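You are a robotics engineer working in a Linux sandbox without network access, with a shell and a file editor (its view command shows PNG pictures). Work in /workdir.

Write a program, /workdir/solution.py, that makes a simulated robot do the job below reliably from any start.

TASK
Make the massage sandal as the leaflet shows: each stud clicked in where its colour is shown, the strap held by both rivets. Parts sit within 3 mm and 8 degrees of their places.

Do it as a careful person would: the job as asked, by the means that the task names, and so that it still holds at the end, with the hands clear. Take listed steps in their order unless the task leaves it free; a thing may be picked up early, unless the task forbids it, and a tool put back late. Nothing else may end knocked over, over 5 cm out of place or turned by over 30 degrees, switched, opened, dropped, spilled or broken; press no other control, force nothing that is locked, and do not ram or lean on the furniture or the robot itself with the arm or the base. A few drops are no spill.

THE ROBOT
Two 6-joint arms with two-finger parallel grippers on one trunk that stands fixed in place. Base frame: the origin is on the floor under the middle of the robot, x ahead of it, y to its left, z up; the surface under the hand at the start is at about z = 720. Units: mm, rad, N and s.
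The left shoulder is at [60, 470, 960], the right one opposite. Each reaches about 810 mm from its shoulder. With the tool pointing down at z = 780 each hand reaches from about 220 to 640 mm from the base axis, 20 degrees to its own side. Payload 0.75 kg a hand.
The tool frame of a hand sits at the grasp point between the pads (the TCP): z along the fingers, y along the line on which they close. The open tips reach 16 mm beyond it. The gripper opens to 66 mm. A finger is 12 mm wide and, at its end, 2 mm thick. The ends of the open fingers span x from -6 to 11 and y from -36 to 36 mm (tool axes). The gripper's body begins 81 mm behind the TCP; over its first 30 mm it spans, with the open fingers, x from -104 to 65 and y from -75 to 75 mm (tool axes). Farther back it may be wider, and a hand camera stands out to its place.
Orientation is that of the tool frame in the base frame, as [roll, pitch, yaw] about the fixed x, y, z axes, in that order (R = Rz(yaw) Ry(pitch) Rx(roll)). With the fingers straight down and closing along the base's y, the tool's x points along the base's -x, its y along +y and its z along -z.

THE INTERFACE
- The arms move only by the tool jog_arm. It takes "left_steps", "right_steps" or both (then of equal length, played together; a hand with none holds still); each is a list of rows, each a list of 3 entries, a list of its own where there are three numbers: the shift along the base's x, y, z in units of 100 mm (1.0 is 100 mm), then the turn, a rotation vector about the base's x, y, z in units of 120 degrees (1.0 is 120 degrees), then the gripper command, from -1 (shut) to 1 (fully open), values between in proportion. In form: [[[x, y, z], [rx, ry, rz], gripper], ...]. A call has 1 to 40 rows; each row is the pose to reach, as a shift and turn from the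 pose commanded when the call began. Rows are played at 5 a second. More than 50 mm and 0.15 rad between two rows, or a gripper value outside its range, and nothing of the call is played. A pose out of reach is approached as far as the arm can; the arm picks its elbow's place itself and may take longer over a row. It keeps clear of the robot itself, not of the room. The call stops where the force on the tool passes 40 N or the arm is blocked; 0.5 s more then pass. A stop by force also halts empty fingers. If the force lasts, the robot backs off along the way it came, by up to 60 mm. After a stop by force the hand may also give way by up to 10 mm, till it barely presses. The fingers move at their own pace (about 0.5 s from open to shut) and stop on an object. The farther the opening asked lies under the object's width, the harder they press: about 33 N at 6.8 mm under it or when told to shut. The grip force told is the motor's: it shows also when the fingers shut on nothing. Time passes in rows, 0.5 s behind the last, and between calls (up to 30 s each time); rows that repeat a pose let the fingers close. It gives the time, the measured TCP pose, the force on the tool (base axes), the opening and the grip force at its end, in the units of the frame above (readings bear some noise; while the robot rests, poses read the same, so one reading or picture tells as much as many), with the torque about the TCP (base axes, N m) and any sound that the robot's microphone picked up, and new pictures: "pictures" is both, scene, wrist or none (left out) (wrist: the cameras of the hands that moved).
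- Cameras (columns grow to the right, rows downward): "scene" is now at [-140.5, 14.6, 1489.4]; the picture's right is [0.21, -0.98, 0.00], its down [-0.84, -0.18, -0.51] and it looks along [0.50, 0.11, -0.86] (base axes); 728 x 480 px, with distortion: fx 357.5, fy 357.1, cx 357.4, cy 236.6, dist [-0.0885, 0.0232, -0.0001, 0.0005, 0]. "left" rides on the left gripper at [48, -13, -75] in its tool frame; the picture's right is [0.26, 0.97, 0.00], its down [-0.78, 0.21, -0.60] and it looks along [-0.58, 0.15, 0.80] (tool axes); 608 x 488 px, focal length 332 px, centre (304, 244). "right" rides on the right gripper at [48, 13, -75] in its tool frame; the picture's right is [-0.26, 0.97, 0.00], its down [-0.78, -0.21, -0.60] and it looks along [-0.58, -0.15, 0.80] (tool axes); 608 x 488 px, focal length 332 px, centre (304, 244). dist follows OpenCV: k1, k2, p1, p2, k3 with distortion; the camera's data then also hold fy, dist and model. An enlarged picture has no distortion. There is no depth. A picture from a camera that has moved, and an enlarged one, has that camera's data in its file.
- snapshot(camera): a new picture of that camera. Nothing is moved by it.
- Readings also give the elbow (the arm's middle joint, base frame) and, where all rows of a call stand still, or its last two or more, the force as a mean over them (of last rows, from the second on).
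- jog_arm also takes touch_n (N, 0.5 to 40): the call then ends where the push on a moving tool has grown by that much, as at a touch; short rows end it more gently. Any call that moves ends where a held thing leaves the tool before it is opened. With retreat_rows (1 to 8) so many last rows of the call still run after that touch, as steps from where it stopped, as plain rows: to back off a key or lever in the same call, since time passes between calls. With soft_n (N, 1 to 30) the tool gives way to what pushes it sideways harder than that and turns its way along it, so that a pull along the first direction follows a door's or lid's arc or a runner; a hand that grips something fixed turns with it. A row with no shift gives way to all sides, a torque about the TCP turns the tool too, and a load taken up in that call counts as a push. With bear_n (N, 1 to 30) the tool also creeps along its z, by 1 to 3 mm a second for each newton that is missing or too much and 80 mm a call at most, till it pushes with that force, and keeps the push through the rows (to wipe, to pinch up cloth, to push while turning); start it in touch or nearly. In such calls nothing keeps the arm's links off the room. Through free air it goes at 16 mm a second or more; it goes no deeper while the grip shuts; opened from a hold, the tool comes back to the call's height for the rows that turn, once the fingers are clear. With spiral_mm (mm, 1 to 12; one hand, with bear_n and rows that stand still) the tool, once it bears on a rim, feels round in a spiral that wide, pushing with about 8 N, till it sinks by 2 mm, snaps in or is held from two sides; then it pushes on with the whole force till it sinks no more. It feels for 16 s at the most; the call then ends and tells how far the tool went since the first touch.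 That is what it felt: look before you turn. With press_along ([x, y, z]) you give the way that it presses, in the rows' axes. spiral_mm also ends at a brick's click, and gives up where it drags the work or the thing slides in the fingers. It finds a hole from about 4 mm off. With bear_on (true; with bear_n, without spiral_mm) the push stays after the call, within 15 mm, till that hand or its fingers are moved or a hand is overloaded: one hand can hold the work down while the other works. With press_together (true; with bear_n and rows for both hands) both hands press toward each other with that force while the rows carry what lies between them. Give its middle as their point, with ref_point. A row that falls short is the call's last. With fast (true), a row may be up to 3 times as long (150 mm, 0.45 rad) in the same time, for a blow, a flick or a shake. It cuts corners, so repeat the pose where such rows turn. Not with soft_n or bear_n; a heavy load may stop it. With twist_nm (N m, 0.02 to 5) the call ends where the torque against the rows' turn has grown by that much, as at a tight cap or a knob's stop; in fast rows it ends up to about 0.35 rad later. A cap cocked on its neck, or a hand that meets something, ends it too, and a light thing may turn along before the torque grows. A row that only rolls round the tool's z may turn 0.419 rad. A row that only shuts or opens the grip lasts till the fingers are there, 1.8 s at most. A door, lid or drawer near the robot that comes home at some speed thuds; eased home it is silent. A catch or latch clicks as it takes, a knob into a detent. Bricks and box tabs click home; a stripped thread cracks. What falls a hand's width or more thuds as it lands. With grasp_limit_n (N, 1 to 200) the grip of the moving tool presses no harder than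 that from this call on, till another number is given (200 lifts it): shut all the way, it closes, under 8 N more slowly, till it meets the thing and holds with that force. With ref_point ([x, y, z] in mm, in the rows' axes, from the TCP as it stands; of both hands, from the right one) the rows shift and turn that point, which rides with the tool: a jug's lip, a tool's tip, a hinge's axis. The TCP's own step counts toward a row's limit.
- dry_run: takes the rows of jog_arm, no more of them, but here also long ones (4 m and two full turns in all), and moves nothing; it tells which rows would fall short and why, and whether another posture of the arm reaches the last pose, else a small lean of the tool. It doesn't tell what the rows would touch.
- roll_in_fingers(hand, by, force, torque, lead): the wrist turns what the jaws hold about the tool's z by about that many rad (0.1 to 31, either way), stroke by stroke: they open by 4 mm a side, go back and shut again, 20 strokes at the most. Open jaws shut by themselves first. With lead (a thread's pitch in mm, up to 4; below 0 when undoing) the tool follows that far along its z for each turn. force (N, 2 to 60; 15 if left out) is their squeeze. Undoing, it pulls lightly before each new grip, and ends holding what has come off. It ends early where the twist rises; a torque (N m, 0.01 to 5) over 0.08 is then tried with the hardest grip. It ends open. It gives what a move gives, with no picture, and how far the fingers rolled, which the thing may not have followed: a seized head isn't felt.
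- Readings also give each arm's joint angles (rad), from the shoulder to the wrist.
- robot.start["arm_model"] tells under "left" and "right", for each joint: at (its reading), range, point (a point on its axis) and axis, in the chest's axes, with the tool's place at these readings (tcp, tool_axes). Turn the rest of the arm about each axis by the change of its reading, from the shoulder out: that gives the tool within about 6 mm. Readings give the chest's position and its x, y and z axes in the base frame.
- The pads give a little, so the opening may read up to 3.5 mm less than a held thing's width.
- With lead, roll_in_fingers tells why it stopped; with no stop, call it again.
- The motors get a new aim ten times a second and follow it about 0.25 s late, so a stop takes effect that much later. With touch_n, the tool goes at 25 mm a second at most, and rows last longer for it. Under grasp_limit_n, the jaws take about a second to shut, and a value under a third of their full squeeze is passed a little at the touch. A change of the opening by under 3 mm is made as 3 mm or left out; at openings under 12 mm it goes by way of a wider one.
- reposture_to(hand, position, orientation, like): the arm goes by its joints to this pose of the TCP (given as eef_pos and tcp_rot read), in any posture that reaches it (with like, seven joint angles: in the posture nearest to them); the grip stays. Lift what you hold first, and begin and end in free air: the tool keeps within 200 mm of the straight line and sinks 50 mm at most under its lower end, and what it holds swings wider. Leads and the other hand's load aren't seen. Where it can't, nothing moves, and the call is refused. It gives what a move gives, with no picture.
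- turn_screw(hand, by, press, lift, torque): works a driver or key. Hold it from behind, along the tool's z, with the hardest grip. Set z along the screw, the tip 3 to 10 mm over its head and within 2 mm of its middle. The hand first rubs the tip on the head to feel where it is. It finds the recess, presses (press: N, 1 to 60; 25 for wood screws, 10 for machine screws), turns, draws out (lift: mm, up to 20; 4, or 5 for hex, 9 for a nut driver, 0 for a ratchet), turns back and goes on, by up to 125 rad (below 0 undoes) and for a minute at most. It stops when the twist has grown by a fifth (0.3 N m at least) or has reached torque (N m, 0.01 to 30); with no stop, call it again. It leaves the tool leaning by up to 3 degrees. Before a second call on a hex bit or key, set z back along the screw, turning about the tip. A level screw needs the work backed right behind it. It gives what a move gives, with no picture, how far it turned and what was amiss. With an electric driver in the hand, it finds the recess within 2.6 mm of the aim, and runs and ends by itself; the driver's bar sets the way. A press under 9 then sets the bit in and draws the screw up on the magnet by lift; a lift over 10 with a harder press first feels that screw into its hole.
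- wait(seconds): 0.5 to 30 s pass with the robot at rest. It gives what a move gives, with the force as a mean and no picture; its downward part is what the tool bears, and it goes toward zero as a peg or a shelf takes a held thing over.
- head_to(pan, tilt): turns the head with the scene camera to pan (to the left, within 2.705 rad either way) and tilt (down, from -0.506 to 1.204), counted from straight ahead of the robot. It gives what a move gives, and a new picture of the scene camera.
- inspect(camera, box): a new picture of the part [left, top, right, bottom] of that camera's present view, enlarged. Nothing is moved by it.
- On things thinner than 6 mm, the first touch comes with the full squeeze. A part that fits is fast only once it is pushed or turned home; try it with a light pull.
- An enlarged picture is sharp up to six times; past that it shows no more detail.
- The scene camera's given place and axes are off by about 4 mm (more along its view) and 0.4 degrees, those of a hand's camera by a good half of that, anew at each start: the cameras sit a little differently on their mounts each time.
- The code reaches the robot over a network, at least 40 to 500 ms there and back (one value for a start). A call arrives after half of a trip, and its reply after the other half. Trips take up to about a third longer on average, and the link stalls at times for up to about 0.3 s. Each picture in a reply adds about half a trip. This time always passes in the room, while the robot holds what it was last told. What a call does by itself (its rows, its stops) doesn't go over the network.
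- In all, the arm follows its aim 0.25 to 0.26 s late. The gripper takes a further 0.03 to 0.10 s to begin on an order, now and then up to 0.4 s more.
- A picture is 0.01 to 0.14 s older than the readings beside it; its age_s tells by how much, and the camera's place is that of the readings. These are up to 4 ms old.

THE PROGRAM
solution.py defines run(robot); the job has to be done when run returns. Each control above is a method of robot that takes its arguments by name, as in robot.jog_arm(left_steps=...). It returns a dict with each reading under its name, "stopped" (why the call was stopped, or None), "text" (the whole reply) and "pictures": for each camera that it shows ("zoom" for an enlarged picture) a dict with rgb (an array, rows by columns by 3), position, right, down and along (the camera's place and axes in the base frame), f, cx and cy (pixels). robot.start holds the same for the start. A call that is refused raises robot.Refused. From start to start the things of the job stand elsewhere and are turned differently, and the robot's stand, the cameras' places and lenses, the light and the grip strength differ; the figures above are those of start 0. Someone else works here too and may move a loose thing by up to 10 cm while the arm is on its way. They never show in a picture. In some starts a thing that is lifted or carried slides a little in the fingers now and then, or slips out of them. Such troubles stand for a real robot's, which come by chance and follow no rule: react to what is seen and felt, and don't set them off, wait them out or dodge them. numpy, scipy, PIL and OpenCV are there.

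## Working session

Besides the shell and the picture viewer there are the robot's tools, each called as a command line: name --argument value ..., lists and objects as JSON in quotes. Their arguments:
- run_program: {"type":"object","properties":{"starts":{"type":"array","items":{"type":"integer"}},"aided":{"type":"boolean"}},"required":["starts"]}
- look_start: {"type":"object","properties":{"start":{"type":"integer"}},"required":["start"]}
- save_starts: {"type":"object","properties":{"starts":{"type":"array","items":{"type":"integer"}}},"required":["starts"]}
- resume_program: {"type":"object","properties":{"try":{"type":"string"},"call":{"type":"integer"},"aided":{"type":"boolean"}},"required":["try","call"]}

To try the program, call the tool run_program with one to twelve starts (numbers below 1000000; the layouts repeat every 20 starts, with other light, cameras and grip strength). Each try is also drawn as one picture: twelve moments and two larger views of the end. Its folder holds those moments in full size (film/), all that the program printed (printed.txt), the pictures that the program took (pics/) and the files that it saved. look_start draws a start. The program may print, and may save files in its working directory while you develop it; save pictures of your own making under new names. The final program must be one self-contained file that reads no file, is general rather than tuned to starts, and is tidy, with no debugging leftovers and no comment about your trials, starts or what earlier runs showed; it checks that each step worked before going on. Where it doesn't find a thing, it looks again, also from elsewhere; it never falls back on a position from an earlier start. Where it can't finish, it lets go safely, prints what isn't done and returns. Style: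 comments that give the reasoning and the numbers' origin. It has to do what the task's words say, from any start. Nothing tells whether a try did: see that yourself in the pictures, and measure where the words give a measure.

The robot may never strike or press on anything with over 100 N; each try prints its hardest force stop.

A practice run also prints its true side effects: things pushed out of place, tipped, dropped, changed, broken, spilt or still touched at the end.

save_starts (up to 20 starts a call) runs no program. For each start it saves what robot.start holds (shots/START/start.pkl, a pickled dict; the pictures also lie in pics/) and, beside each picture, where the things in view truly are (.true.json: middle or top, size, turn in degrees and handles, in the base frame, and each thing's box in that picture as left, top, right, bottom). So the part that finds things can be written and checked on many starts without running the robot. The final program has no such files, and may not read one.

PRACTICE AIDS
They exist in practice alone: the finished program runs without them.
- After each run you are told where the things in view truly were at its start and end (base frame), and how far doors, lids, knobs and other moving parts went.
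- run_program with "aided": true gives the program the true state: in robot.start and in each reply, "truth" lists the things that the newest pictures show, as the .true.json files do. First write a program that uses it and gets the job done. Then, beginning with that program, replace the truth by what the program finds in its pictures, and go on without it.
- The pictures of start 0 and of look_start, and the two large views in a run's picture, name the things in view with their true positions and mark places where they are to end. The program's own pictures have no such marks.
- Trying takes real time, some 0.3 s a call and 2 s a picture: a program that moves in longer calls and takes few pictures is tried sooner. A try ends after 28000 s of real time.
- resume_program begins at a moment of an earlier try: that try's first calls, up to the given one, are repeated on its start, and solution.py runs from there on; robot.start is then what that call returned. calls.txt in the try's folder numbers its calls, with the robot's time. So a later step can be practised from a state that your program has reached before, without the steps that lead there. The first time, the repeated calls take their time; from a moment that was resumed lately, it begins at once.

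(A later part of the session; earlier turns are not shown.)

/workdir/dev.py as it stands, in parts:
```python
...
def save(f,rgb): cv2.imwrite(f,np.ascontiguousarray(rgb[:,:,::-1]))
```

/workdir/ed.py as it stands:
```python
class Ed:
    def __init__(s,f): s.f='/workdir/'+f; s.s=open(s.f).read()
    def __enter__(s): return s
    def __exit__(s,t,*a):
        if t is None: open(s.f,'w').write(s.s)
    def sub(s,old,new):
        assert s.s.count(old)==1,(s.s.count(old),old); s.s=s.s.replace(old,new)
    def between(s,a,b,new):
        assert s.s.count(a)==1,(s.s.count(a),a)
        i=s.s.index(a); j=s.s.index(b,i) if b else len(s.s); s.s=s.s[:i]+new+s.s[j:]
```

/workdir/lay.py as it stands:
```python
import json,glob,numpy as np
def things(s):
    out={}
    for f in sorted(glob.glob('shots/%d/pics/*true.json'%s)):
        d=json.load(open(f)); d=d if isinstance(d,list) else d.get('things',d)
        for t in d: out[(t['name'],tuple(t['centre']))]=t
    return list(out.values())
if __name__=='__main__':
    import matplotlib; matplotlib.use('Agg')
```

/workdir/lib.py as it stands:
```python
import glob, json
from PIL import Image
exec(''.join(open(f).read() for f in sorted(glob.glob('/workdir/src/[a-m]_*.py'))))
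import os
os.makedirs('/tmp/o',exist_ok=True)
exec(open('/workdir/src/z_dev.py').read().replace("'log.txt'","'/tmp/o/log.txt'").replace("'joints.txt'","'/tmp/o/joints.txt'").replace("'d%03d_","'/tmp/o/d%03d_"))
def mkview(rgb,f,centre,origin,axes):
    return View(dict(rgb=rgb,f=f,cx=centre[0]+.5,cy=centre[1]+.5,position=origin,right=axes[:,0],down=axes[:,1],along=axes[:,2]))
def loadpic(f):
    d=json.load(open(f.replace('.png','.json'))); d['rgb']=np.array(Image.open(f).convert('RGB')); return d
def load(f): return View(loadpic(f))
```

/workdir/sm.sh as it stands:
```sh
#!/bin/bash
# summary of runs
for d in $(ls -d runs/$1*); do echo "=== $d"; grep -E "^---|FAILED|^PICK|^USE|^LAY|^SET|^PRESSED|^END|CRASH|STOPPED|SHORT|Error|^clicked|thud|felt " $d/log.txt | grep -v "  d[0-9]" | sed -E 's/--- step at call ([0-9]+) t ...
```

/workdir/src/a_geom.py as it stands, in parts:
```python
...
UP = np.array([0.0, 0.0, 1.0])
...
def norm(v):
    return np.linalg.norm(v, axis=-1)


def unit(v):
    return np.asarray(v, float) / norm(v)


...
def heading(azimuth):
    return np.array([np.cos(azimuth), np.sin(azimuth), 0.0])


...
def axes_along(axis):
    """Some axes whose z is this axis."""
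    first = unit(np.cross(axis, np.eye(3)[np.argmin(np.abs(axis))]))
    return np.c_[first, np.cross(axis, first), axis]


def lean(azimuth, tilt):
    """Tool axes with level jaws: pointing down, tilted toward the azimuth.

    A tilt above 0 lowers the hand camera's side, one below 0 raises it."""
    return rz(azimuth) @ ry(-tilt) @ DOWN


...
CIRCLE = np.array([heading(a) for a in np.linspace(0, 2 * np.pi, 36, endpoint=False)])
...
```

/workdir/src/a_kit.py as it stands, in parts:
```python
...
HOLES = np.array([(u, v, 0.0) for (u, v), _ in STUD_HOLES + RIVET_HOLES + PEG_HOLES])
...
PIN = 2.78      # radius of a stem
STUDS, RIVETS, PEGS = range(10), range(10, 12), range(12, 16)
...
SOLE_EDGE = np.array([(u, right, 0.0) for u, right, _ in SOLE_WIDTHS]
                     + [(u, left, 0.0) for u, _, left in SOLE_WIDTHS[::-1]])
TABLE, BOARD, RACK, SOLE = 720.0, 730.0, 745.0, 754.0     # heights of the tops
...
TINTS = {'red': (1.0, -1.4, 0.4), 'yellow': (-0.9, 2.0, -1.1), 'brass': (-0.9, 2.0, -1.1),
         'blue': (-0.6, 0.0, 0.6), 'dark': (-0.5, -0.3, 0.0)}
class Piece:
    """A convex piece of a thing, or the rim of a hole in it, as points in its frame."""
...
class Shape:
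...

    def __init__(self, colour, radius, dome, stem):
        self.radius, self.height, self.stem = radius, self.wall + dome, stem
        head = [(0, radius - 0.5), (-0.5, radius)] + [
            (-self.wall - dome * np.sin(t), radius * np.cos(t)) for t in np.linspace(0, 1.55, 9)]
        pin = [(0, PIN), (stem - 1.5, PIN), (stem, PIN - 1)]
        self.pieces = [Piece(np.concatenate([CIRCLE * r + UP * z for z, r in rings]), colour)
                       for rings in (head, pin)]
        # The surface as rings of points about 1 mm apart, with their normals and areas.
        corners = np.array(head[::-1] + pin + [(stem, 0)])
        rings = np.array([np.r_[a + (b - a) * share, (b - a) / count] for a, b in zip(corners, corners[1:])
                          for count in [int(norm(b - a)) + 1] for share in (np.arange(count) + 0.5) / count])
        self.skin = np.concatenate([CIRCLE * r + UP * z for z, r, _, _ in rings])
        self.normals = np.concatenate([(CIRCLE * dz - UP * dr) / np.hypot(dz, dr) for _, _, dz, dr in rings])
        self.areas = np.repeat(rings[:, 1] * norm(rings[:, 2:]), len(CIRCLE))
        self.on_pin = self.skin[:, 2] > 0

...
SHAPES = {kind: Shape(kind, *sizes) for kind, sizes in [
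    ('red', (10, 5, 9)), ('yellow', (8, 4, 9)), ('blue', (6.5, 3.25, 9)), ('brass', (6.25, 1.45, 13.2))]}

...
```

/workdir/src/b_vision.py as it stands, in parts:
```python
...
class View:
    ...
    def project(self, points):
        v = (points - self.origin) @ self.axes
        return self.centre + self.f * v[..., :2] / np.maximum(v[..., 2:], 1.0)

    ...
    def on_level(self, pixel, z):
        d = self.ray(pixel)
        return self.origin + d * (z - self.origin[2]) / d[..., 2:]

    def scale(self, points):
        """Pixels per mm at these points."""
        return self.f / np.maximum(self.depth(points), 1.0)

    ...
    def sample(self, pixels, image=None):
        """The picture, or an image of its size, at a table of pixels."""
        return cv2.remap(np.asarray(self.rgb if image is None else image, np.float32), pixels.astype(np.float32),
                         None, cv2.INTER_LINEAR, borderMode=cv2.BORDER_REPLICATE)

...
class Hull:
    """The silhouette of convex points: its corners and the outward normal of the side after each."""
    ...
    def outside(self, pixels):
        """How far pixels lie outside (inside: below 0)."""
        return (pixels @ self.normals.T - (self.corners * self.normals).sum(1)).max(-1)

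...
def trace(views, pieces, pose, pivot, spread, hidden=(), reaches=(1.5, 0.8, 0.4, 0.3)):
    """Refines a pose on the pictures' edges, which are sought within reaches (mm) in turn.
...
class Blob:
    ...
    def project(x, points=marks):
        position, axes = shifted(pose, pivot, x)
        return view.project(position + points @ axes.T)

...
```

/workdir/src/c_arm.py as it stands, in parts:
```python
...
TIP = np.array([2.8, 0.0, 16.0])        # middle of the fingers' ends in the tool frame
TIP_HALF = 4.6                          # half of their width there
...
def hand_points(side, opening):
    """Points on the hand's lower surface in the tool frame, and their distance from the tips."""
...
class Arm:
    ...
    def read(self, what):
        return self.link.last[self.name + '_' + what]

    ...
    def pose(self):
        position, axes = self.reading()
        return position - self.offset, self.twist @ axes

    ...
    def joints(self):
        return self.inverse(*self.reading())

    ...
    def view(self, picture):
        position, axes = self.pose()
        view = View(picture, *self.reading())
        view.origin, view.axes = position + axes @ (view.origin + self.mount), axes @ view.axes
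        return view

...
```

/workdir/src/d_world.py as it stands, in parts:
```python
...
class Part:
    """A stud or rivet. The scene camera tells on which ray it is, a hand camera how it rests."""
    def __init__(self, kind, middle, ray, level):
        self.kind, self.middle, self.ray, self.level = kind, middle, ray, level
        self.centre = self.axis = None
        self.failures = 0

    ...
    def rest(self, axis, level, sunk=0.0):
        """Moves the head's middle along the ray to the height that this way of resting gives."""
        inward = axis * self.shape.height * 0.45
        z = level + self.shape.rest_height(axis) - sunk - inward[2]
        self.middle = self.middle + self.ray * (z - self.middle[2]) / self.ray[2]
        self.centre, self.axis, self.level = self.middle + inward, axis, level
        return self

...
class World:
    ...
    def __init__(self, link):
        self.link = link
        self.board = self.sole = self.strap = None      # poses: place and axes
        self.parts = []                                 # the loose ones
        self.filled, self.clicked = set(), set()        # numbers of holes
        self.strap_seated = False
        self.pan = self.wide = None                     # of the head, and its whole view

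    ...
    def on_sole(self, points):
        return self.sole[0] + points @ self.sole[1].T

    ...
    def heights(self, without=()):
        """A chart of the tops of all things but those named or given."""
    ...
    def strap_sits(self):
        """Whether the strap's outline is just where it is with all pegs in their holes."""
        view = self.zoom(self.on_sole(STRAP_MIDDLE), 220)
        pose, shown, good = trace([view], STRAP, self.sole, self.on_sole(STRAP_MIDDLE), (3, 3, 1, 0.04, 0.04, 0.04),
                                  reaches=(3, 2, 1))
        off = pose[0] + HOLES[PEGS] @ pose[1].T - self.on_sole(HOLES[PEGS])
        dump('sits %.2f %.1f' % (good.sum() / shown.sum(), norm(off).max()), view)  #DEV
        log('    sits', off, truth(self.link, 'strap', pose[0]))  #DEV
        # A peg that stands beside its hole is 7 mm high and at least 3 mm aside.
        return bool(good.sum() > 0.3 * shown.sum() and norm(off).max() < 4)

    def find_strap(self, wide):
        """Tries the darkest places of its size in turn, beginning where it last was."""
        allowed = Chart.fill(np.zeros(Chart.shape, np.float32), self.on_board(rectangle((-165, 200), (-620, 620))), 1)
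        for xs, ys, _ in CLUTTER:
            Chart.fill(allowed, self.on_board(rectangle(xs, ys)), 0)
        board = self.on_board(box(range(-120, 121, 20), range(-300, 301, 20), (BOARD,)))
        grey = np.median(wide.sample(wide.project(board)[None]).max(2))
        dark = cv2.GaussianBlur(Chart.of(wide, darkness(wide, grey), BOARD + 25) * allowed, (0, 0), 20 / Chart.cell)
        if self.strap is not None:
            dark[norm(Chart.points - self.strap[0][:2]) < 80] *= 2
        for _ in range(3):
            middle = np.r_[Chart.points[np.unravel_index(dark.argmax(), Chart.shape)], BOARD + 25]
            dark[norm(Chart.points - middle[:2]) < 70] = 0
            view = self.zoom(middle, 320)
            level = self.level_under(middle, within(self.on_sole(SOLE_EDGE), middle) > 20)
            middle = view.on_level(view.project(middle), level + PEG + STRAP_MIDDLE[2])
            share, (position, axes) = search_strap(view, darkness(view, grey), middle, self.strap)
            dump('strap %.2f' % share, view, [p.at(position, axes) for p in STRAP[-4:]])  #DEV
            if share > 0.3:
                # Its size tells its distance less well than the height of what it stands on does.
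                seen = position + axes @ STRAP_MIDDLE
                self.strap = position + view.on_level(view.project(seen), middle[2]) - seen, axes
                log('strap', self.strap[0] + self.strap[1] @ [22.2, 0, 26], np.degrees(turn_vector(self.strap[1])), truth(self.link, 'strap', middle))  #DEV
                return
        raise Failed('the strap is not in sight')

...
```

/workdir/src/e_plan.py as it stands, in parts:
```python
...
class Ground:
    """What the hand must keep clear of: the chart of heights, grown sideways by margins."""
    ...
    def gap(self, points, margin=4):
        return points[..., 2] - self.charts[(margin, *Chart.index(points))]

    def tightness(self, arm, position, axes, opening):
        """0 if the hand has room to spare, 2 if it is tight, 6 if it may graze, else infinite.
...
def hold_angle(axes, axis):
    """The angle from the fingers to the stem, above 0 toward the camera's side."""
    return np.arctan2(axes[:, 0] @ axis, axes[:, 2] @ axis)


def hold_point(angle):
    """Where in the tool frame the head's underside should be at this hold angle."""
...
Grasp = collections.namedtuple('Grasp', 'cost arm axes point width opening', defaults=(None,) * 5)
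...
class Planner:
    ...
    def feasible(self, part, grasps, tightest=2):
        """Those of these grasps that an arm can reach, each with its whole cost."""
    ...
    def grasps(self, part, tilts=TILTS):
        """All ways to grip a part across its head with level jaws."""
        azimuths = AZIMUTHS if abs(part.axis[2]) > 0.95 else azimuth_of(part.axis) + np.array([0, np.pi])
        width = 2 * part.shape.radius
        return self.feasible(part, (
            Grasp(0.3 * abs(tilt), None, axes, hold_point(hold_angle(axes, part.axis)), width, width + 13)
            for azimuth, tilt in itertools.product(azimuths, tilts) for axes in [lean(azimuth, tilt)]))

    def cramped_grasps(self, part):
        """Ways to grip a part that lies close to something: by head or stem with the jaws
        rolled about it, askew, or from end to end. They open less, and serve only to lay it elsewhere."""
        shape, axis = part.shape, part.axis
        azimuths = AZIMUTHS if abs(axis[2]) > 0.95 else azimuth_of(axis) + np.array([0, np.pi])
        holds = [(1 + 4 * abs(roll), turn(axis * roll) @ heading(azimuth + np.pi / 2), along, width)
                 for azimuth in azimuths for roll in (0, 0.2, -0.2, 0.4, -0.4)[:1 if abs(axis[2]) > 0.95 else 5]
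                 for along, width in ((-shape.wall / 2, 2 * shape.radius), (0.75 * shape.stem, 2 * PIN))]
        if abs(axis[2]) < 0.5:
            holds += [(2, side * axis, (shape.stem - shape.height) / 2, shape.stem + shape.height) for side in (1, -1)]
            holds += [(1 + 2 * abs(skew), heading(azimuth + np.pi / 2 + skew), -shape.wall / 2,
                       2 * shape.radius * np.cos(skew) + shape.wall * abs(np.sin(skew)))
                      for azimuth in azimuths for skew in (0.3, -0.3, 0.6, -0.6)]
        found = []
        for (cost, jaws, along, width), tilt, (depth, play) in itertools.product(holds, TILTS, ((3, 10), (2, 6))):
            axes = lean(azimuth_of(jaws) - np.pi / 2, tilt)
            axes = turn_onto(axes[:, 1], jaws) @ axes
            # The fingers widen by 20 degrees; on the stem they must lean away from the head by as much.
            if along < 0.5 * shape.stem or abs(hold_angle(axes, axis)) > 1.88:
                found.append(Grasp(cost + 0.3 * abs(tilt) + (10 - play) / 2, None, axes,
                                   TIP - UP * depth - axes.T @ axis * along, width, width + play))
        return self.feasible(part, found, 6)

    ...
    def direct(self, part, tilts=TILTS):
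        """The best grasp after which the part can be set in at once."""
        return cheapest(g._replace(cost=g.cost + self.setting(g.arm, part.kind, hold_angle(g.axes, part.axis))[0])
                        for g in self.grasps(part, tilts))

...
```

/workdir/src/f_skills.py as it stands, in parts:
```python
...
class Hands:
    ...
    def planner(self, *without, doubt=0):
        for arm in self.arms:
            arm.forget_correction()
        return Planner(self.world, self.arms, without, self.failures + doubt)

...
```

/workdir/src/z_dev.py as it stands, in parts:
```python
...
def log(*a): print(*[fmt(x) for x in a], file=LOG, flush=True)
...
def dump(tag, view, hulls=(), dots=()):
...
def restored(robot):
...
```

View /workdir/v/a.png

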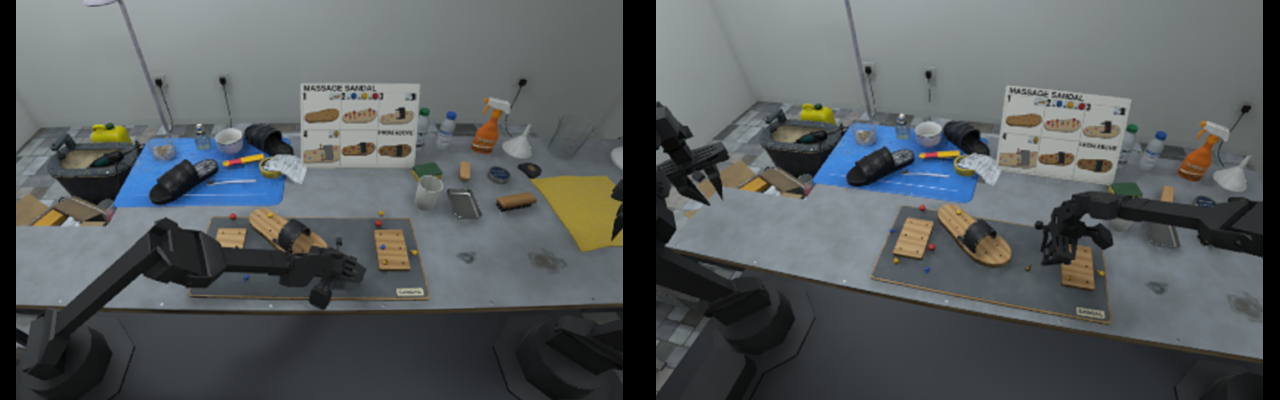

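```bash
cd /workdir && cat > t_gap.py <<'E'
from lib import *
import sys
def world_at(run,call):
    class R:
        class Refused(Exception): pass
    r=R(); r.start=pickle.load(open('shots/0/start.pkl','rb'))
    import base64
    globals()['RESUME']=None
    import lib
    lib.RESUME=base64.b64encode(open('runs/%s/ck%d.pkl'%(run,call),'rb').read()); r.start={'arm_model':r.start['arm_model'],'chest position':r.start['chest position']}
    return lib.restored(r)
if __name__=='__main__':
    job=world_at('027_start22',215); w=job.world; arm=job.arms[0]
    g=Ground(w.heights(),0); c=np.array([380.5,-91.2,736.2]); az=np.arctan2(-.5,.86)
    print(w.sole[0],w.on_sole(SOLE_EDGE[14]))
    for t in (50,54.6,57):
        axes=lean(az,np.radians(t)); pos=c+UP*5.5-axes@hold_point(np.radians(50))
        pts=hand_points(1,26)[0]; P=pos+pts@axes.T; gap=g.gap(P,0)
        print(t,[(pts[i].round().tolist(),P[i].round().tolist(),round(gap[i],1)) for i in np.argsort(gap)[:4]])
    print(arm.offsets)
E
python3 t_gap.py; cat t_body.py | head -40
```

```text
[455.3283707   83.95372101 754.        ] [373.2808993  -23.29464698 754.        ]
50 [([7.0, -15.0, 16.0], [373.0, -104.0, 744.0], np.float64(14.3)), ([7.0, -13.0, 16.0], [374.0, -103.0, 744.0], np.float64(14.3)), ([7.0, 15.0, 16.0], [388.0, -79.0, 744.0], np.float64(14.3)), ([7.0, 13.0, 16.0], [387.0, -80.0, 744.0], np.float64(14.3))]
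54.6 [([7.0, -15.0, 16.0], [373.0, -104.0, 744.0], np.float64(14.3)), ([7.0, -13.0, 16.0], [374.0, -103.0, 744.0], np.float64(14.3)), ([7.0, 15.0, 16.0], [388.0, -79.0, 744.0], np.float64(14.3)), ([7.0, 13.0, 16.0], [387.0, -80.0, 744.0], np.float64(14.3))]
57 [([7.0, -15.0, 16.0], [373.0, -104.0, 744.0], np.float64(14.3)), ([7.0, -13.0, 16.0], [374.0, -103.0, 744.0], np.float64(14.3)), ([7.0, 15.0, 16.0], [388.0, -78.0, 744.0], np.float64(14.3)), ([7.0, 13.0, 16.0], [387.0, -80.0, 744.0], np.float64(14.3))]
[array([0., 0., 0.]), array([ 9.59359239, -6.38781195,  1.23636951]), array([ 4.85153754, -6.33370297, -0.63854311]), array([ 6.88483201, -7.56413879,  0.26235439]), array([12.13933398, -4.23053096,  1.31685378]), array([ 6.31771188, -6.08081026,  0.03146688])]
from lib import *
import pickle
o=pickle.load(open('runs/025_start1/out.pkl','rb'))
def need(A,z,pts,X0=177,Z0=830):
    p=pts@A.T; low=p[:,2]+z<Z0
    return X0-p[low,0].min() if low.any() else 0
for extra in ([], [box((-30,30),(-25,25),(-130,-160,-190))],[box((-45,0,45),(-30,0,30),(-125,-145,-165,-185,-205))]):
    pts=np.concatenate([hand_points(1,23)[0]]+extra)
    d=[(round(p[0]+r[2]-need(lean(np.radians(az),np.radians(t)),z,pts,185,842)),az,t,z) for az,t,z,r,p in o if r and 'body' in r[1]]
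    d.sort(); print(d[:5],d[-14:], np.median([x[0] for x in d]))
```

```bash
cd /workdir && sed -n 184,198p runs/027_start22/calls.txt | tr '\n' ';'; python3 - <<'E'
import json,numpy as np
np.set_printoptions(precision=3,suppress=True,linewidth=200)
for l in open('runs/027_start22/joints.txt'):
    r=json.loads(l)
    if 186<=r[1]<=205: print(r[:4],'q',np.array(r[4]),'\n   want',np.array(r[5])*1e3,'went',np.array(r[7])*1e3,'F',r[9],'T',r[10])
E
grep -o "while the[^.]*\.\|it seems[^.]*\." runs/027_start22/printed.txt | head
```

```text
184 316.6 s jog_arm;185 316.8 s inspect;186 317.5 s inspect;187 317.9 s inspect;188 318.3 s inspect;189 319.0 s inspect;190 319.4 s inspect;191 327.7 s jog_arm;192 328.9 s jog_arm;193 329.2 s inspect;194 338.9 s jog_arm;195 347.9 s jog_arm;196 349.7 s jog_arm;197 351.0 s jog_arm;198 351.3 s inspect;['right', 191, 35, 32] q [-0.698 -0.344  2.066 -0.046  1.471  0.083] 
   want [ 1470.86  1180.3  -1033.38   228.74    -6.47   652.71] went [1481.09 1185.08 -989.42  216.45  -34.71  669.58] F [-4.1, -5.2, 0.3] T [-0.11, 0.05, 0.03]
['right', 192, 35, 1] q [0.783 0.841 1.076 0.17  1.436 0.753] 
   want [-10.23  -4.77 -43.97  12.29  28.24 -16.86] went [ -7.2   -0.73 -51.1   11.46  32.25 -14.83] F [-1.7, -1.3, -2.3] T [0.04, -0.09, -0.03]
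['right', 194, 35, 34] q [0.776 0.84  1.025 0.182 1.468 0.738] 
   want [-1561.36 -1212.74  1124.28  -181.93  -103.76  -723.4 ] went [-1552.88 -1223.8   1083.8   -149.97   -54.51  -731.32] F [2.4, -2.1, 2.3] T [0.06, 0.04, -0.01]
['left', 196, 35, 42] q [-0.761 -0.42   2.104  0.005  1.422  0.036] 
   want [ 1965.73  1292.81  -824.38  -839.54  -849.43 -1880.77] went [ 1966.74  1325.27  -837.54  -790.61  -828.57 -1927.46] F [-1.2, 2.8, 2.2] T [0.11, 0.02, 0.09]
['left', 197, 35, 1] q [ 1.206  0.905  1.267 -0.785  0.594 -1.891] 
   want [ -1.   -32.47  13.16 -48.93 -20.86  46.69] went [ -0.41 -15.84  -1.77 -29.89 -10.82  27.65] F [1.8, -7.1, -1.6] T [0.16, -0.01, 0.15]
['left', 199, 15, 2] q [ 1.206  0.889  1.265 -0.815  0.583 -1.864] 
   want [ -6.96  95.43 -89.85 -21.02 -27.12   8.46] went [ -4.81  73.72 -56.02 -42.27 -41.73  42.11] F [-1.7, 6.3, 2.0] T [0.14, -0.01, 0.11]
['left', 200, 15, 1] q [ 1.201  0.963  1.209 -0.857  0.541 -1.822] 
   want [ -3.33  18.5  -24.02   8.04   1.55 -11.57] went [ -3.32  19.17 -24.6    4.55   0.42 -11.62] F [-3.3, 7.3, 2.0] T [-0.06, 0.0, -0.02]
['left', 202, 15, 1] q [ 1.198  0.982  1.184 -0.853  0.541 -1.833] 
   want [  2.65  31.34 -15.91 -10.73   0.03  10.59] went [  1.56  25.89 -22.37  -3.5    3.79   1.77] F [-3.7, 8.7, 6.0] T [0.01, 0.0, 0.03]
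['left', 203, 15, 1] q [ 1.199  1.008  1.162 -0.856  0.545 -1.831] 
   want [  1.33   4.22  12.07 -21.11  -9.71  25.5 ] went [  3.28   1.59   4.21 -33.83  -2.59  26.9 ] F [-0.3, -0.1, 8.5] T [0.16, -0.13, 0.03]
['left', 204, 15, 1] q [ 1.202  1.01   1.166 -0.89   0.543 -1.805] 
   want [  1.08   2.67  15.68 -24.47 -10.68  29.21] went [  0.53  -2.29   9.64 -23.35  -9.87  21.17] F [-1.5, -3.0, 12.4] T [0.29, -0.16, 0.17]
['left', 205, 15, 1] q [ 1.203  1.007  1.176 -0.914  0.533 -1.783] 
   want [  0.66   2.85  15.6  -25.49 -10.66  29.94] went [  0.44  -3.12  12.07 -27.94 -11.94  28.07] F [0.1, -2.2, 14.8] T [0.27, -0.22, 0.23]
```

```bash
cd /workdir && sed -i 's/for t in (50,54.6,57):/for t in (-35,-40,-44):/' t_gap.py && python3 t_gap.py | head -4; grep -h -A12 "^PICK.*angle 50" runs/02[3-5]*/log.txt | grep "^PICK\|grip miss" | cut -c1-140 | head -20
```

```text
[455.3283707   83.95372101 754.        ] [373.2808993  -23.29464698 754.        ]
-35 [([-2.0, 13.0, 16.0], [396.0, -85.0, 736.0], np.float64(6.4)), ([-2.0, 15.0, 16.0], [396.0, -83.0, 736.0], np.float64(6.4)), ([-2.0, -13.0, 16.0], [383.0, -107.0, 736.0], np.float64(6.4)), ([-2.0, -15.0, 16.0], [382.0, -109.0, 736.0], np.float64(6.4))]
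-40 [([-104.0, -21.0, -94.0], [507.0, -189.0, 754.0], np.float64(2.4)), ([-2.0, 13.0, 16.0], [395.0, -85.0, 736.0], np.float64(5.5)), ([-2.0, -13.0, 16.0], [382.0, -107.0, 736.0], np.float64(5.5)), ([-2.0, 15.0, 16.0], [396.0, -83.0, 736.0], np.float64(5.5))]
-44 [([-104.0, -21.0, -94.0], [508.0, -189.0, 743.0], np.float64(-8.8)), ([-2.0, 13.0, 16.0], [395.0, -84.0, 735.0], np.float64(4.9)), ([-2.0, -13.0, 16.0], [382.0, -107.0, 735.0], np.float64(4.9)), ([-2.0, 15.0, 16.0], [396.0, -83.0, 735.0], np.float64(4.9))]
PICK left blue [399.5, 155.4, 736.5] [0.88, 0.48, -0.0] tool [0.56, 0.31, -0.77] angle 50.0 width 13.0 26.0
    grip miss [-9.9, -1.2, 14.8]
PICK left blue [429.8, 315.0, 736.5] [0.2, -0.98, -0.0] tool [0.13, -0.63, -0.77] angle 50.0 width 13.0 26.0
    grip miss [-6.5, 0.1, 11.6]
PICK left yellow [333.4, 275.0, 738.0] [0.82, 0.57, 0.0] tool [0.53, 0.36, -0.77] angle 50.0 width 16 29
    grip miss [-8.5, -0.9, 9.9]
PICK right yellow [247.8, -61.4, 728.0] [0.81, -0.58, 0.0] tool [0.52, -0.38, -0.77] angle 50.0 width 16 29
    grip miss [-42.6, -14.7, 33.9]
PICK right yellow [247.8, -61.4, 728.0] [0.81, -0.59, 0.0] tool [0.52, -0.38, -0.77] angle 50.0 width 16 29
    grip miss [-43.1, -22.5, 24.6]
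PICK right yellow [247.8, -61.4, 728.0] [0.81, -0.58, 0.0] tool [0.52, -0.37, -0.77] angle 50.0 width 16 29
    grip miss [-39.6, -0.2, 46.5]
PICK right yellow [247.8, -61.4, 728.0] [0.82, -0.58, 0.0] tool [0.53, -0.37, -0.77] angle 50.0 width 16 29
    grip miss [-36.8, -24.7, 24.1]
PICK right blue [467.2, -153.5, 736.5] [-0.0, 1.0, -0.0] tool [-0.0, 0.64, -0.77] angle 50.0 width 13.0 26.0
    grip miss [-11.1, 1.1, 10.5]
PICK right yellow [405.1, -131.7, 738.0] [-0.52, 0.85, -0.0] tool [-0.34, 0.55, -0.77] angle 50.0 width 16 29
    grip miss [-9.7, 1.3, 10.0]
PICK right blue [322.1, 9.8, 736.5] [1.0, -0.02, -0.0] tool [0.64, -0.01, -0.77] angle 50.0 width 13.0 26.0
    grip miss [-69.8, -43.0, 5.9]
```

```bash
cd /workdir && cat > /tmp/t.py <<'E'
from t_gap import *
job=world_at('027_start22',247); w=job.world
for p in w.parts: print(p.kind,p.middle.round(),None if p.axis is None else p.axis.round(2))
p=[p for p in w.parts if p.kind=='brass' and norm(p.middle[:2]-(380,-91))<15]
c=np.array([380.7,-92.1,736.2]); az=np.arctan2(-.49,.87); g=Ground(w.heights(p),0)
axes=lean(az,np.radians(-40)); pos=c-axes@hold_point(np.radians(50)); pts=hand_points(1,26)[0]; P=pos+pts@axes.T
for m in range(5):
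    gap=g.gap(P,m); print(m,[(pts[i].round().tolist(),P[i].round().tolist(),float(round(gap[i],1))) for i in np.argsort(gap+100*(pts[:,2]>0))[:3]])
print(g.tightness(job.arms[0],pos,axes,25.5))
E
cp /tmp/t.py t_x.py; python3 t_x.py; grep "^parts" runs/027_start22/log.txt | tail -5 | cut -c1-400
```

```text
red [ 502. -196.  745.] [-0. -0. -1.]
red [388. 187. 745.] [-0. -0. -1.]
red [528. 253. 745.] [-0. -0. -1.]
blue [317. 182. 736.] [-0.98  0.21 -0.  ]
blue [426. 319. 736.] [ 0.2  -0.98 -0.  ]
blue [ 410. -196.  750.] [-0. -0. -1.]
yellow [327. 274. 738.] [0.83 0.56 0.  ]
yellow [ 398. -287.  738.] [0.65 0.76 0.  ]
brass [ 560. -217.  725.] [0. 0. 1.]
brass [ 360. -196.  749.] [-0. -0. -1.]
0 [([-104.0, -21.0, -94.0], [509.0, -188.0, 749.0], -3.1), ([-8.0, -22.0, 0.0], [391.0, -123.0, 739.0], 8.8), ([-8.0, 22.0, 0.0], [413.0, -85.0, 739.0], 8.8)]
1 [([-104.0, -21.0, -94.0], [509.0, -188.0, 749.0], -3.1), ([-8.0, -22.0, 0.0], [391.0, -123.0, 739.0], 8.8), ([-8.0, 22.0, 0.0], [413.0, -85.0, 739.0], 8.8)]
2 [([-104.0, -21.0, -94.0], [509.0, -188.0, 749.0], -3.1), ([-8.0, -22.0, 0.0], [391.0, -123.0, 739.0], 8.8), ([-8.0, 22.0, 0.0], [413.0, -85.0, 739.0], 8.8)]
3 [([-104.0, -21.0, -94.0], [509.0, -188.0, 749.0], -3.1), ([-8.0, -22.0, 0.0], [391.0, -123.0, 739.0], 8.8), ([-8.0, 22.0, 0.0], [413.0, -85.0, 739.0], 8.8)]
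4 [([-104.0, -7.0, -94.0], [516.0, -176.0, 749.0], -3.1), ([-104.0, -21.0, -94.0], [509.0, -188.0, 749.0], -3.1), ([-8.0, 22.0, 0.0], [413.0, -85.0, 739.0], 8.8)]
inf
parts [('re', 501, -196, 744), ('re', 388, 186, 744), ('re', 528, 253, 744), ('bl', 317, 182, 736), ('bl', 426, 319, 736), ('bl', 409, -196, 750), ('ye', 327, 274, 738), ('ye', 398, -287, 738), ('br', 560, -216, 725), ('br', 374, -88, 739), ('br', 359, -195, 749)] filled {1}
parts [('re', 501, -196, 744), ('re', 388, 186, 744), ('re', 528, 253, 744), ('bl', 317, 182, 736), ('bl', 426, 319, 736), ('bl', 409, -196, 750), ('ye', 327, 274, 738), ('ye', 398, -287, 738), ('br', 560, -216, 725), ('br', 374, -88, 739), ('br', 359, -195, 749)] filled {1}
parts [('re', 501, -196, 744), ('re', 388, 186, 744), ('re', 528, 253, 744), ('bl', 317, 182, 736), ('bl', 426, 319, 736), ('bl', 409, -196, 750), ('ye', 327, 274, 738), ('ye', 398, -287, 738), ('br', 560, -216, 725), ('br', 375, -89, 739), ('br', 359, -195, 749)] filled {1}
parts [('re', 388, 186, 744), ('re', 501, -196, 744), ('re', 528, 253, 744), ('bl', 317, 182, 736), ('bl', 426, 319, 736), ('bl', 409, -196, 750), ('ye', 327, 274, 738), ('ye', 398, -287, 738), ('br', 560, -216, 725), ('br', 375, -89, 739), ('br', 359, -195, 749)] filled {1}
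parts [('re', 501, -196, 744), ('re', 528, 253, 744), ('re', 388, 186, 744), ('bl', 317, 182, 736), ('bl', 426, 319, 736), ('bl', 409, -196, 750), ('ye', 327, 274, 738), ('ye', 398, -287, 738), ('br', 560, -216, 725), ('br', 374, -88, 739), ('br', 359, -195, 749)] filled {1}
```

```bash
cd /workdir && cat > t_x.py <<'E'
from t_gap import *
job=world_at('027_start22',247); w=job.world; job.failures=2
for az in (-28,-29,-29.4,-30,-31,-32):
    c=np.array([380.7,-92.1,736.2]); ax=heading(np.radians(az))
    p=Part('brass',c-ax*SHAPES['brass'].height*.45,-UP,BOARD).rest(ax,BOARD); w.parts.append(p)
    pl=job.planner(p); g=pl.direct(p); print(az,g.cost,g.arm and g.arm.name,g.axes is not None and g.axes[:,2], g.axes is not None and g.axes[:,0]); w.parts.remove(p)
E
python3 t_x.py
```

```text
-28 5.604044677442769 left [ 0.56754777 -0.3017705  -0.76604444] [ 0.6763771  -0.35963608  0.64278761]
-29 5.5127881286566485 left [ 0.56219471 -0.31162962 -0.76604444] [ 0.66999757 -0.37138572  0.64278761]
-29.4 5.477922236946993 left [ 0.56000544 -0.31554685 -0.76604444] [ 0.6673885  -0.37605409  0.64278761]
-30 5.427307146843274 left [ 0.5566704  -0.3213938  -0.76604444] [ 0.66341395 -0.38302222  0.64278761]
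-31 5.428738276958214 left [ 0.55097652 -0.33106009 -0.76604444] [ 0.65662825 -0.39454206  0.64278761]
-32 5.710303964134955 left [ 0.54511481 -0.34062554 -0.76604444] [ 0.64964253 -0.40594171  0.64278761]
```

```bash
cd /workdir && sed -i 's/axes=lean(az,np.radians(t))/axes=lean(az+np.pi,np.radians(t))/' t_gap.py && python3 t_gap.py | head -4; awk '/PICK left brass .380.1/{f=1} f' runs/027_start22/log.txt | head -0; grep -h -A30 "^PICK.*-0.77. angle 50" runs/02[3-5]*/log.txt | grep "^PICK\|grip miss\|shut" | cut -c1-120 | head -24
```

```text
[455.3283707   83.95372101 754.        ] [373.2808993  -23.29464698 754.        ]
-35 [([-2.0, 13.0, 16.0], [365.0, -97.0, 736.0], np.float64(6.4)), ([-2.0, 15.0, 16.0], [365.0, -99.0, 736.0], np.float64(6.4)), ([-2.0, -13.0, 16.0], [378.0, -75.0, 736.0], np.float64(6.4)), ([-2.0, -15.0, 16.0], [379.0, -73.0, 736.0], np.float64(6.4))]
-40 [([-2.0, 13.0, 16.0], [366.0, -98.0, 736.0], np.float64(5.5)), ([-2.0, 15.0, 16.0], [365.0, -99.0, 736.0], np.float64(5.5)), ([-2.0, -13.0, 16.0], [379.0, -75.0, 736.0], np.float64(5.5)), ([-2.0, -15.0, 16.0], [380.0, -74.0, 736.0], np.float64(5.5))]
-44 [([-2.0, 13.0, 16.0], [366.0, -98.0, 735.0], np.float64(4.9)), ([-2.0, 15.0, 16.0], [365.0, -99.0, 735.0], np.float64(4.9)), ([-2.0, -15.0, 16.0], [380.0, -74.0, 735.0], np.float64(4.9)), ([-2.0, -13.0, 16.0], [379.0, -75.0, 735.0], np.float64(4.9))]
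PICK left blue [399.5, 155.4, 736.5] [0.88, 0.48, -0.0] tool [0.56, 0.31, -0.77] angle 50.0 width 13.0 26.0
    grip miss [-9.9, -1.2, 14.8]
    grip miss [-0.0, -2.88, 0.7]
    grip miss [-0.55, 1.43, 0.8]
    grip miss [-0.28, 0.78, 0.95]
  [shut] 359.0 [383.1, 145.6, 744.6] F [-3.4, 3.0, 10.3] w 11.4  
PICK left blue [429.8, 315.0, 736.5] [0.2, -0.98, -0.0] tool [0.13, -0.63, -0.77] angle 50.0 width 13.0 26.0
    grip miss [-6.5, 0.1, 11.6]
    grip miss [-0.02, 1.43, 1.33]
    grip miss [0.06, 1.68, 1.36]
    grip miss [0.07, 1.37, 1.12]
  [shut] 366.7 [426.1, 329.3, 745.0] F [0.4, 2.7, 7.9] w 11.5  
PICK left yellow [333.4, 275.0, 738.0] [0.82, 0.57, 0.0] tool [0.53, 0.36, -0.77] angle 50.0 width 16 29
    grip miss [-8.5, -0.9, 9.9]
    grip miss [-0.77, -0.46, -0.2]
  [shut] 490.1 [318.3, 265.0, 746.0] F [1.2, -2.7, -0.6] w 14.2  
PICK right yellow [247.8, -61.4, 728.0] [0.81, -0.58, 0.0] tool [0.52, -0.38, -0.77] angle 50.0 width 16 29
    grip miss [-42.6, -14.7, 33.9]
    grip miss [-42.6, -14.7, 33.8]
    grip miss [-42.6, -14.8, 33.9]
    grip miss [-42.5, -14.8, 33.8]
PICK right yellow [247.8, -61.4, 728.0] [0.81, -0.59, 0.0] tool [0.52, -0.38, -0.77] angle 50.0 width 16 29
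    grip miss [-43.1, -22.5, 24.6]
    grip miss [-42.2, -21.3, 24.4]
```

```bash
cd /workdir && python3 - <<'E'
from lay import things
for n in (1,2,6):
    for t in things(n):
        if 'rivet' in t['name'] or (n==1 and 'blue' in t['name']): print(n,{k:v for k,v in t.items() if k not in('box',)})
E
grep -n "d7[3-7] part" runs/027_start22/log.txt | head -2; sed -n 198,214p runs/027_start22/calls.txt | grep inspect; ls runs/027_start22/pics | wc -l; grep -c "inspect" runs/027_start22/calls.txt; python3 - <<'E'
import glob,json
for f in sorted(glob.glob('/workdir/runs/027_start22/pics/*.json')):
    d=json.load(open(f))
    if 225<int(f.split('/')[-1][:3])<245: print(f.split('/')[-1],round(d['f']),[round(x) for x in d['position']])
E
```

```text
1 {'name': 'small blue massage stud', 'centre': [420.0, -210.0, 746.0], 'size': [13.0, 13.0, 20.0], 'yaw': -90.0, 'tilt': 0, 'foot_top_z': [736.0, 756.0]}
1 {'name': 'small blue massage stud', 'centre': [384.0, 155.0, 736.0], 'size': [13.0, 13.0, 20.0], 'yaw': 49.0, 'tilt': 90, 'foot_top_z': [728.0, 744.0]}
1 {'name': 'small blue massage stud', 'centre': [420.0, 260.0, 746.0], 'size': [13.0, 13.0, 20.0], 'yaw': -90.0, 'tilt': 0, 'foot_top_z': [736.0, 756.0]}
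1 {'name': 'brass rivet', 'centre': [335.0, -180.0, 736.0], 'size': [12.0, 12.0, 22.0], 'yaw': 5.0, 'tilt': 90, 'foot_top_z': [728.0, 744.0]}
1 {'name': 'brass rivet', 'centre': [310.0, -242.0, 736.0], 'size': [12.0, 12.0, 22.0], 'yaw': 19.0, 'tilt': 90, 'foot_top_z': [728.0, 744.0]}
2 {'name': 'brass rivet', 'centre': [365.0, -198.0, 743.0], 'size': [12.0, 12.0, 22.0], 'yaw': -91.0, 'tilt': 0, 'foot_top_z': [732.0, 754.0]}
2 {'name': 'brass rivet', 'centre': [334.0, -216.0, 736.0], 'size': [12.0, 12.0, 22.0], 'yaw': 134.0, 'tilt': 90, 'foot_top_z': [730.0, 742.0]}
6 {'name': 'brass rivet', 'centre': [420.0, -260.0, 743.0], 'size': [12.0, 12.0, 22.0], 'yaw': -90.0, 'tilt': 0, 'foot_top_z': [732.0, 754.0]}
6 {'name': 'brass rivet', 'centre': [358.0, -352.0, 736.0], 'size': [12.0, 12.0, 22.0], 'yaw': 0.0, 'tilt': 90, 'foot_top_z': [730.0, 742.0]}
290:    d73 part
294:    d74 part
198 351.3 s inspect
201 354.9 s inspect
206 359.9 s inspect
210 363.8 s inspect
214 367.7 s inspect
292
127
230_zoom.json 782 [352, -63, 871]
233_zoom.json 1285 [359, -75, 844]
239_zoom.json 1182 [357, -76, 835]
243_zoom.json 1182 [359, -76, 835]
```

```bash
cd /workdir && python3 - <<'E'
from PIL import Image
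import numpy as np
im=Image.open('runs/027_start22/pics/243_zoom.png').convert('RGB'); print(im.size)
a=np.array(im).astype(float); a=np.clip((a/255)**0.55*300,0,255).astype(np.uint8)
Image.fromarray(a).crop((180,20,440,360)).resize((780,1020),Image.BICUBIC).save('v/a.png')
E
```

```text
(608, 488)
```

View /workdir/v/a.png

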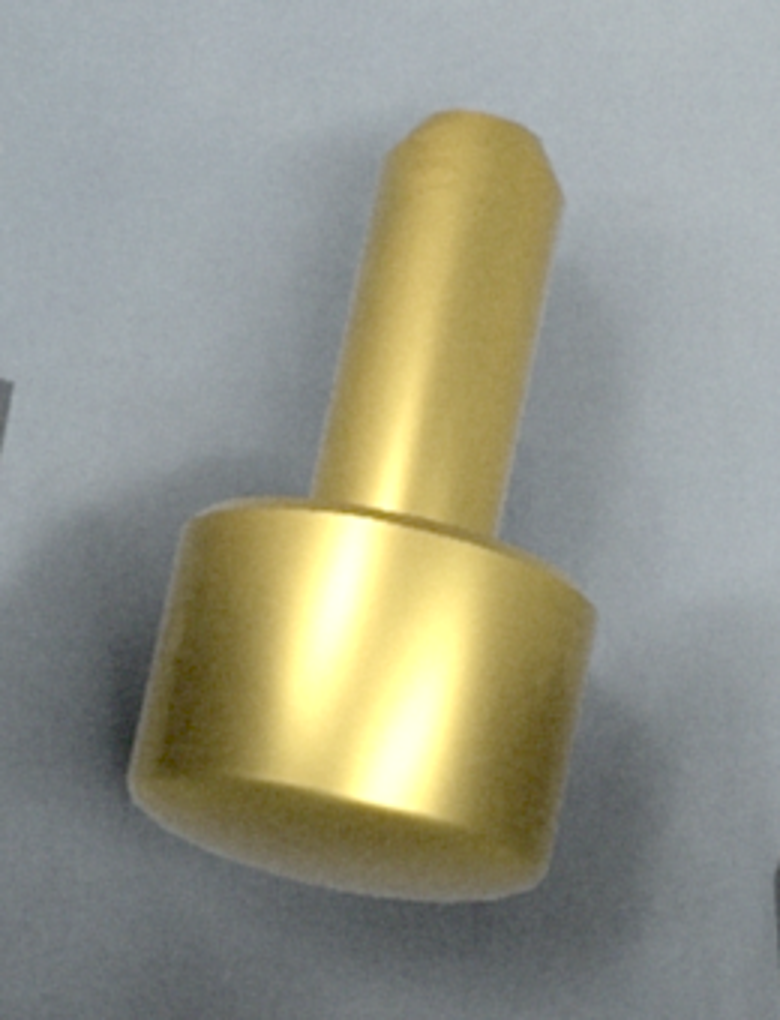

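```bash
cd /workdir && cat > t_riv.py <<'E'
from lib import *
import lib
def shape(r,wall,dome,stem,pin,ch=1.5,cr=1.0):
    head=[(0,r-.5),(-.5,r)]+[(-wall-dome*np.sin(t),r*np.cos(t)) for t in np.linspace(0,1.55,9)]
    p=[(0,pin),(stem-ch,pin),(stem,pin-cr)]
    return [np.concatenate([CIRCLE*a+UP*z for z,a in rings]) for rings in (head,p)]
from scipy.optimize import least_squares
V=[]
for n in (233,239,243):
    v=load('runs/027_start22/pics/%d_zoom.png'%n)
    t=cv2.GaussianBlur((np.log(v.rgb+12.)@np.array(TINTS['brass'])).astype(np.float32),(0,0),1.0)
    c=max(cv2.findContours((t>0.33).astype(np.uint8),cv2.RETR_EXTERNAL,cv2.CHAIN_APPROX_NONE)[0],key=len)[::3,0].astype(float)
    V.append((v,c))
def res(x):
    S=shape(6,*x[:6]); out=[]
    for i,(v,c) in enumerate(V):
        y=x[6+5*i:11+5*i]; A=axes_along(unit(np.r_[heading(y[3])[:2],y[4]]))
        out.append((np.minimum(*[Hull(v,y[:3]+p@A.T).outside(c) for p in S])+0.5)/v.scale(y[:3]))
    return np.concatenate(out)
x0=np.r_[8,1.2,13,2.7,1.5,1,np.tile([386,-97,735,-.53,0.05],3)]
for i,(v,c) in enumerate(V): x0[6+5*i:9+5*i]=v.on_level(c.mean(0),736)
r=least_squares(res,x0,loss='soft_l1',f_scale=.1,diff_step=1e-4,x_scale=np.r_[np.ones(6),np.tile([1,1,1,.05,.05],3)]); print(r.x[:6].round(2),r.x[6:].reshape(3,5).round(2),np.std(r.fun))
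print([v.origin for v,c in V])
E
python3 t_riv.py
```

```text
[ 7.91  0.33 13.24  2.61  1.45  0.94] [[ 3.7616e+02 -1.0031e+02  7.3329e+02 -5.5000e-01  1.0000e-02]
 [ 3.7588e+02 -1.0115e+02  7.3356e+02 -5.5000e-01  1.0000e-02]
 [ 3.7596e+02 -1.0087e+02  7.3357e+02 -5.5000e-01  1.0000e-02]] 0.05046598239309504
[array([359.2, -74.8, 844. ]), array([357.1, -75.9, 835.2]), array([359.3, -76.3, 835.4])]
```

```bash
cd /workdir && cat >> t_riv.py <<'E'
def hue_edges(view, pixels, normals, reach, tints):
    steps = np.maximum(0.5, reach / 14)[:, None] * np.arange(-24, 25)
    lines = pixels[:, None] + normals[:, None] * steps[..., None]
    tangents = (normals[:, ::-1] * [1, -1])[:, None] * np.clip(reach / 4, 0.3, 1)[:, None, None]
    colours = sum(view.sample(lines + tangents * shift) for shift in (-3, -1, 1, 3)) / 4
    logs = np.log(colours + 12)
    jump = logs[:, :-6] - logs[:, 6:]
    strength = np.maximum((jump * tints[:, None]).sum(2) + 0.15 * np.abs(jump.mean(2)), 0)
    best = (strength * np.exp(-0.5 * (steps[:, 3:-3] / reach[:, None]) ** 2)).argmax(1)
    rows = np.arange(len(pixels))[:, None]
    window = np.clip(best[:, None] + np.arange(-2, 9), 0, steps.shape[1] - 1)
    hue, steps = (logs[rows, window]*tints[:,None]).sum(2), steps[rows, window]
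    rise = np.maximum(-np.diff(hue, axis=1), 1e-4) ** 2
    offset = ((steps[:, 1:] + steps[:, :-1]) / 2 * rise).sum(1) / rise.sum(1)
    return pixels + normals * offset[:, None], strength[rows[:, 0], best]
old=lib.nearest_edges
for edges in (old,hue_edges):
  lib.nearest_edges=edges
  for P in ((6.25,8,1.45,13.2,2.78),(6,8,1,13,2.7),(6,7.5,1.5,13,2.7),(6,8,1.2,13,2.7)):
    pcs=[Piece(p,'brass') for p in shape(*P)]; o=[]
    for i,(v,c) in enumerate(V):
        y=r.x[6+5*i:11+5*i]; pose=y[:3],axes_along(heading(y[3]))
        for _ in range(2): pose,sh,g=lib.trace([v],pcs,pose,pose[0],(4,4,4,.1,.1,1e-3))
        o.append('%.1f %.3f %d/%d'%(pose[0][2],pose[1][2,2],g.sum(),sh.sum()))
    print(edges.__name__,P,o)
E
python3 t_riv.py | tail -8
```

```text
nearest_edges (6.25, 8, 1.45, 13.2, 2.78) ['730.3 0.083 101/107', '732.7 0.052 101/105', '732.8 0.036 104/105']
nearest_edges (6, 8, 1, 13, 2.7) ['733.5 0.060 93/103', '735.4 0.024 97/101', '732.9 0.064 92/102']
nearest_edges (6, 7.5, 1.5, 13, 2.7) ['734.1 0.044 98/101', '733.9 0.046 97/101', '733.6 0.053 95/101']
nearest_edges (6, 8, 1.2, 13, 2.7) ['733.7 0.053 98/103', '735.2 0.031 101/103', '734.8 0.028 95/102']
hue_edges (6.25, 8, 1.45, 13.2, 2.78) ['728.6 0.089 97/107', '729.1 0.094 100/106', '728.8 0.095 103/107']
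hue_edges (6, 8, 1, 13, 2.7) ['732.4 0.054 97/103', '731.8 0.067 93/102', '731.7 0.074 92/103']
hue_edges (6, 7.5, 1.5, 13, 2.7) ['732.4 0.051 96/102', '732.4 0.060 94/101', '732.2 0.060 94/101']
hue_edges (6, 8, 1.2, 13, 2.7) ['731.8 0.062 97/103', '731.4 0.079 90/102', '730.9 0.085 94/103']
```

```bash
cd /workdir && cat > /tmp/e3.py <<'E'
from ed import Ed
with Ed('src/a_kit.py') as e:
    e.sub("def __init__(self, colour, radius, dome, stem):", "def __init__(self, colour, radius, dome, stem, thick=PIN):")
    e.sub("pin = [(0, PIN), (stem - 1.5, PIN), (stem, PIN - 1)]", "pin = [(0, thick), (stem - 1.5, thick), (stem, thick - 1)]")
    e.sub("('brass', (6.25, 1.45, 13.2))", "('brass', (6, 1.0, 13.1, 2.66))")
with Ed('src/e_plan.py') as e:
    e.between("        width = 2 * part.shape.radius\n        return self.feasible(part, (", "    def cramped_grasps", """        width, found = 2 * part.shape.radius, []
        for azimuth, tilt in itertools.product(azimuths, tilts):
            axes = lean(azimuth, tilt)
            point = hold_point(hold_angle(axes, part.axis))
            # On a small head that lies flat, the tips' lower corner would touch the board first.
            lowest = part.centre[2] + axes[2] @ (TIP - point) - TIP_HALF * abs(axes[2, 0])
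            found.append(Grasp(0.3 * abs(tilt), None, axes, point - axes[2] * max(0, part.level + 1.3 - lowest), width, width + 13))
        return self.feasible(part, found)

""")
with Ed('src/d_world.py') as e:
    e.between("        off = pose[0] + HOLES[PEGS] @ pose[1].T - self.on_sole(HOLES[PEGS])", "    def find_strap", """        # Its distance is told too poorly to count. A peg beside its hole shows at least 4 mm off.
        off = norm(view.project(pose[0] + HOLES[PEGS] @ pose[1].T) - view.project(self.on_sole(HOLES[PEGS])))
        off = off.max() / view.scale(pose[0])
        dump('sits %.2f %.1f' % (good.sum() / shown.sum(), off), view)  #DEV
        return bool(good.sum() > 0.3 * shown.sum() and off < 3)

""")
E
python3 /tmp/e3.py; ./sm.sh 027_start26 110 | cut -c1-330 | head -20; ./sm.sh 027_start1 110 | cut -c1-230 | tail -9
```

```text
=== runs/027_start26
@0 | PICK left red [480.6, 124.0, 739.0] [-0.0, -0.0, -1.0] tool [0.48, 0.13, -0.87] angle 30.0 width 20 33 | USE red 27.77 3.41 0 5.76 |     STOPPED stopped in row 5 (left hand): it sank and bears again, or is held from two sides; the commanded po |   [felt 6.2 [-4.4  2. ]] 106.9 [508.0, 39.0, 776.6] F [-1.8, 1.7, 1.6] w 18.5 s
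@75 | PRESSED 0 True False ([505.0, 29.0, 756.0], -160.0, 1)
@102 | FAILED the right arm cannot go that way
@134
@166 | PICK STRAP right 0.1 [-0.2, 0.1, -0.98]
@207 | PICK STRAP right 0.44 [-0.2, -0.1, -0.98]
@272 | PICK STRAP right 0.2 [-0.2, -0.1, -0.98]
@320
@349
@375
@402 | PICK STRAP right 0.6 [-0.2, 0.1, -0.98]
@442 | PICK STRAP right 0.4 [-0.2, 0.1, -0.98]
@483 | PICK STRAP right 0.25 [-0.2, 0.1, -0.98] |     STOPPED stopped in row 4 (right hand): the held thing left the tool; the commanded pose is now the measure | FAILED it slipped out of the right hand
@503 | PICK STRAP right 0.91 [-0.2, 0.1, -0.98]
@561 | PICK STRAP right 0.12 [-0.2, 0.1, -0.98]
@622 | PICK STRAP right 0.09 [-0.2, 0.1, -0.98] | FAILED the pegs of the strap do not go into their holes | LAY strap 3.47 [514.4, -520.8, 727.0] [0.14, 0.07, -0.99] [0.0, 0.0, 1.0] | END ['the yellow part at [-80.  20.] of the sole is not in', 'the blue part at [-80. -17.] of the sole is not  | 
@283 | PICK STRAP right 0.84 [-0.2, -0.1, -0.98]
@326
@347
@376 | PICK STRAP right 0.08 [-0.2, 0.1, -0.98]
@490 | PICK STRAP right 0.08 [-0.2, 0.1, -0.98] | FAILED the strap is not where it was
@502 | PICK STRAP right 0.67 [-0.2, -0.1, -0.98]
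@572 | PICK STRAP right 0.08 [-0.2, 0.1, -0.98] | FAILED the strap is not where it was
@584 | PICK STRAP right 0.67 [-0.2, -0.1, -0.98]
@620 | PICK STRAP right 0.08 [-0.2, 0.1, -0.98] | FAILED the strap is not where it was | END ['the red part at [-112.    2.] of the sole is not in', 'the yellow part at [-80.  20.] of the sole is not | 
```

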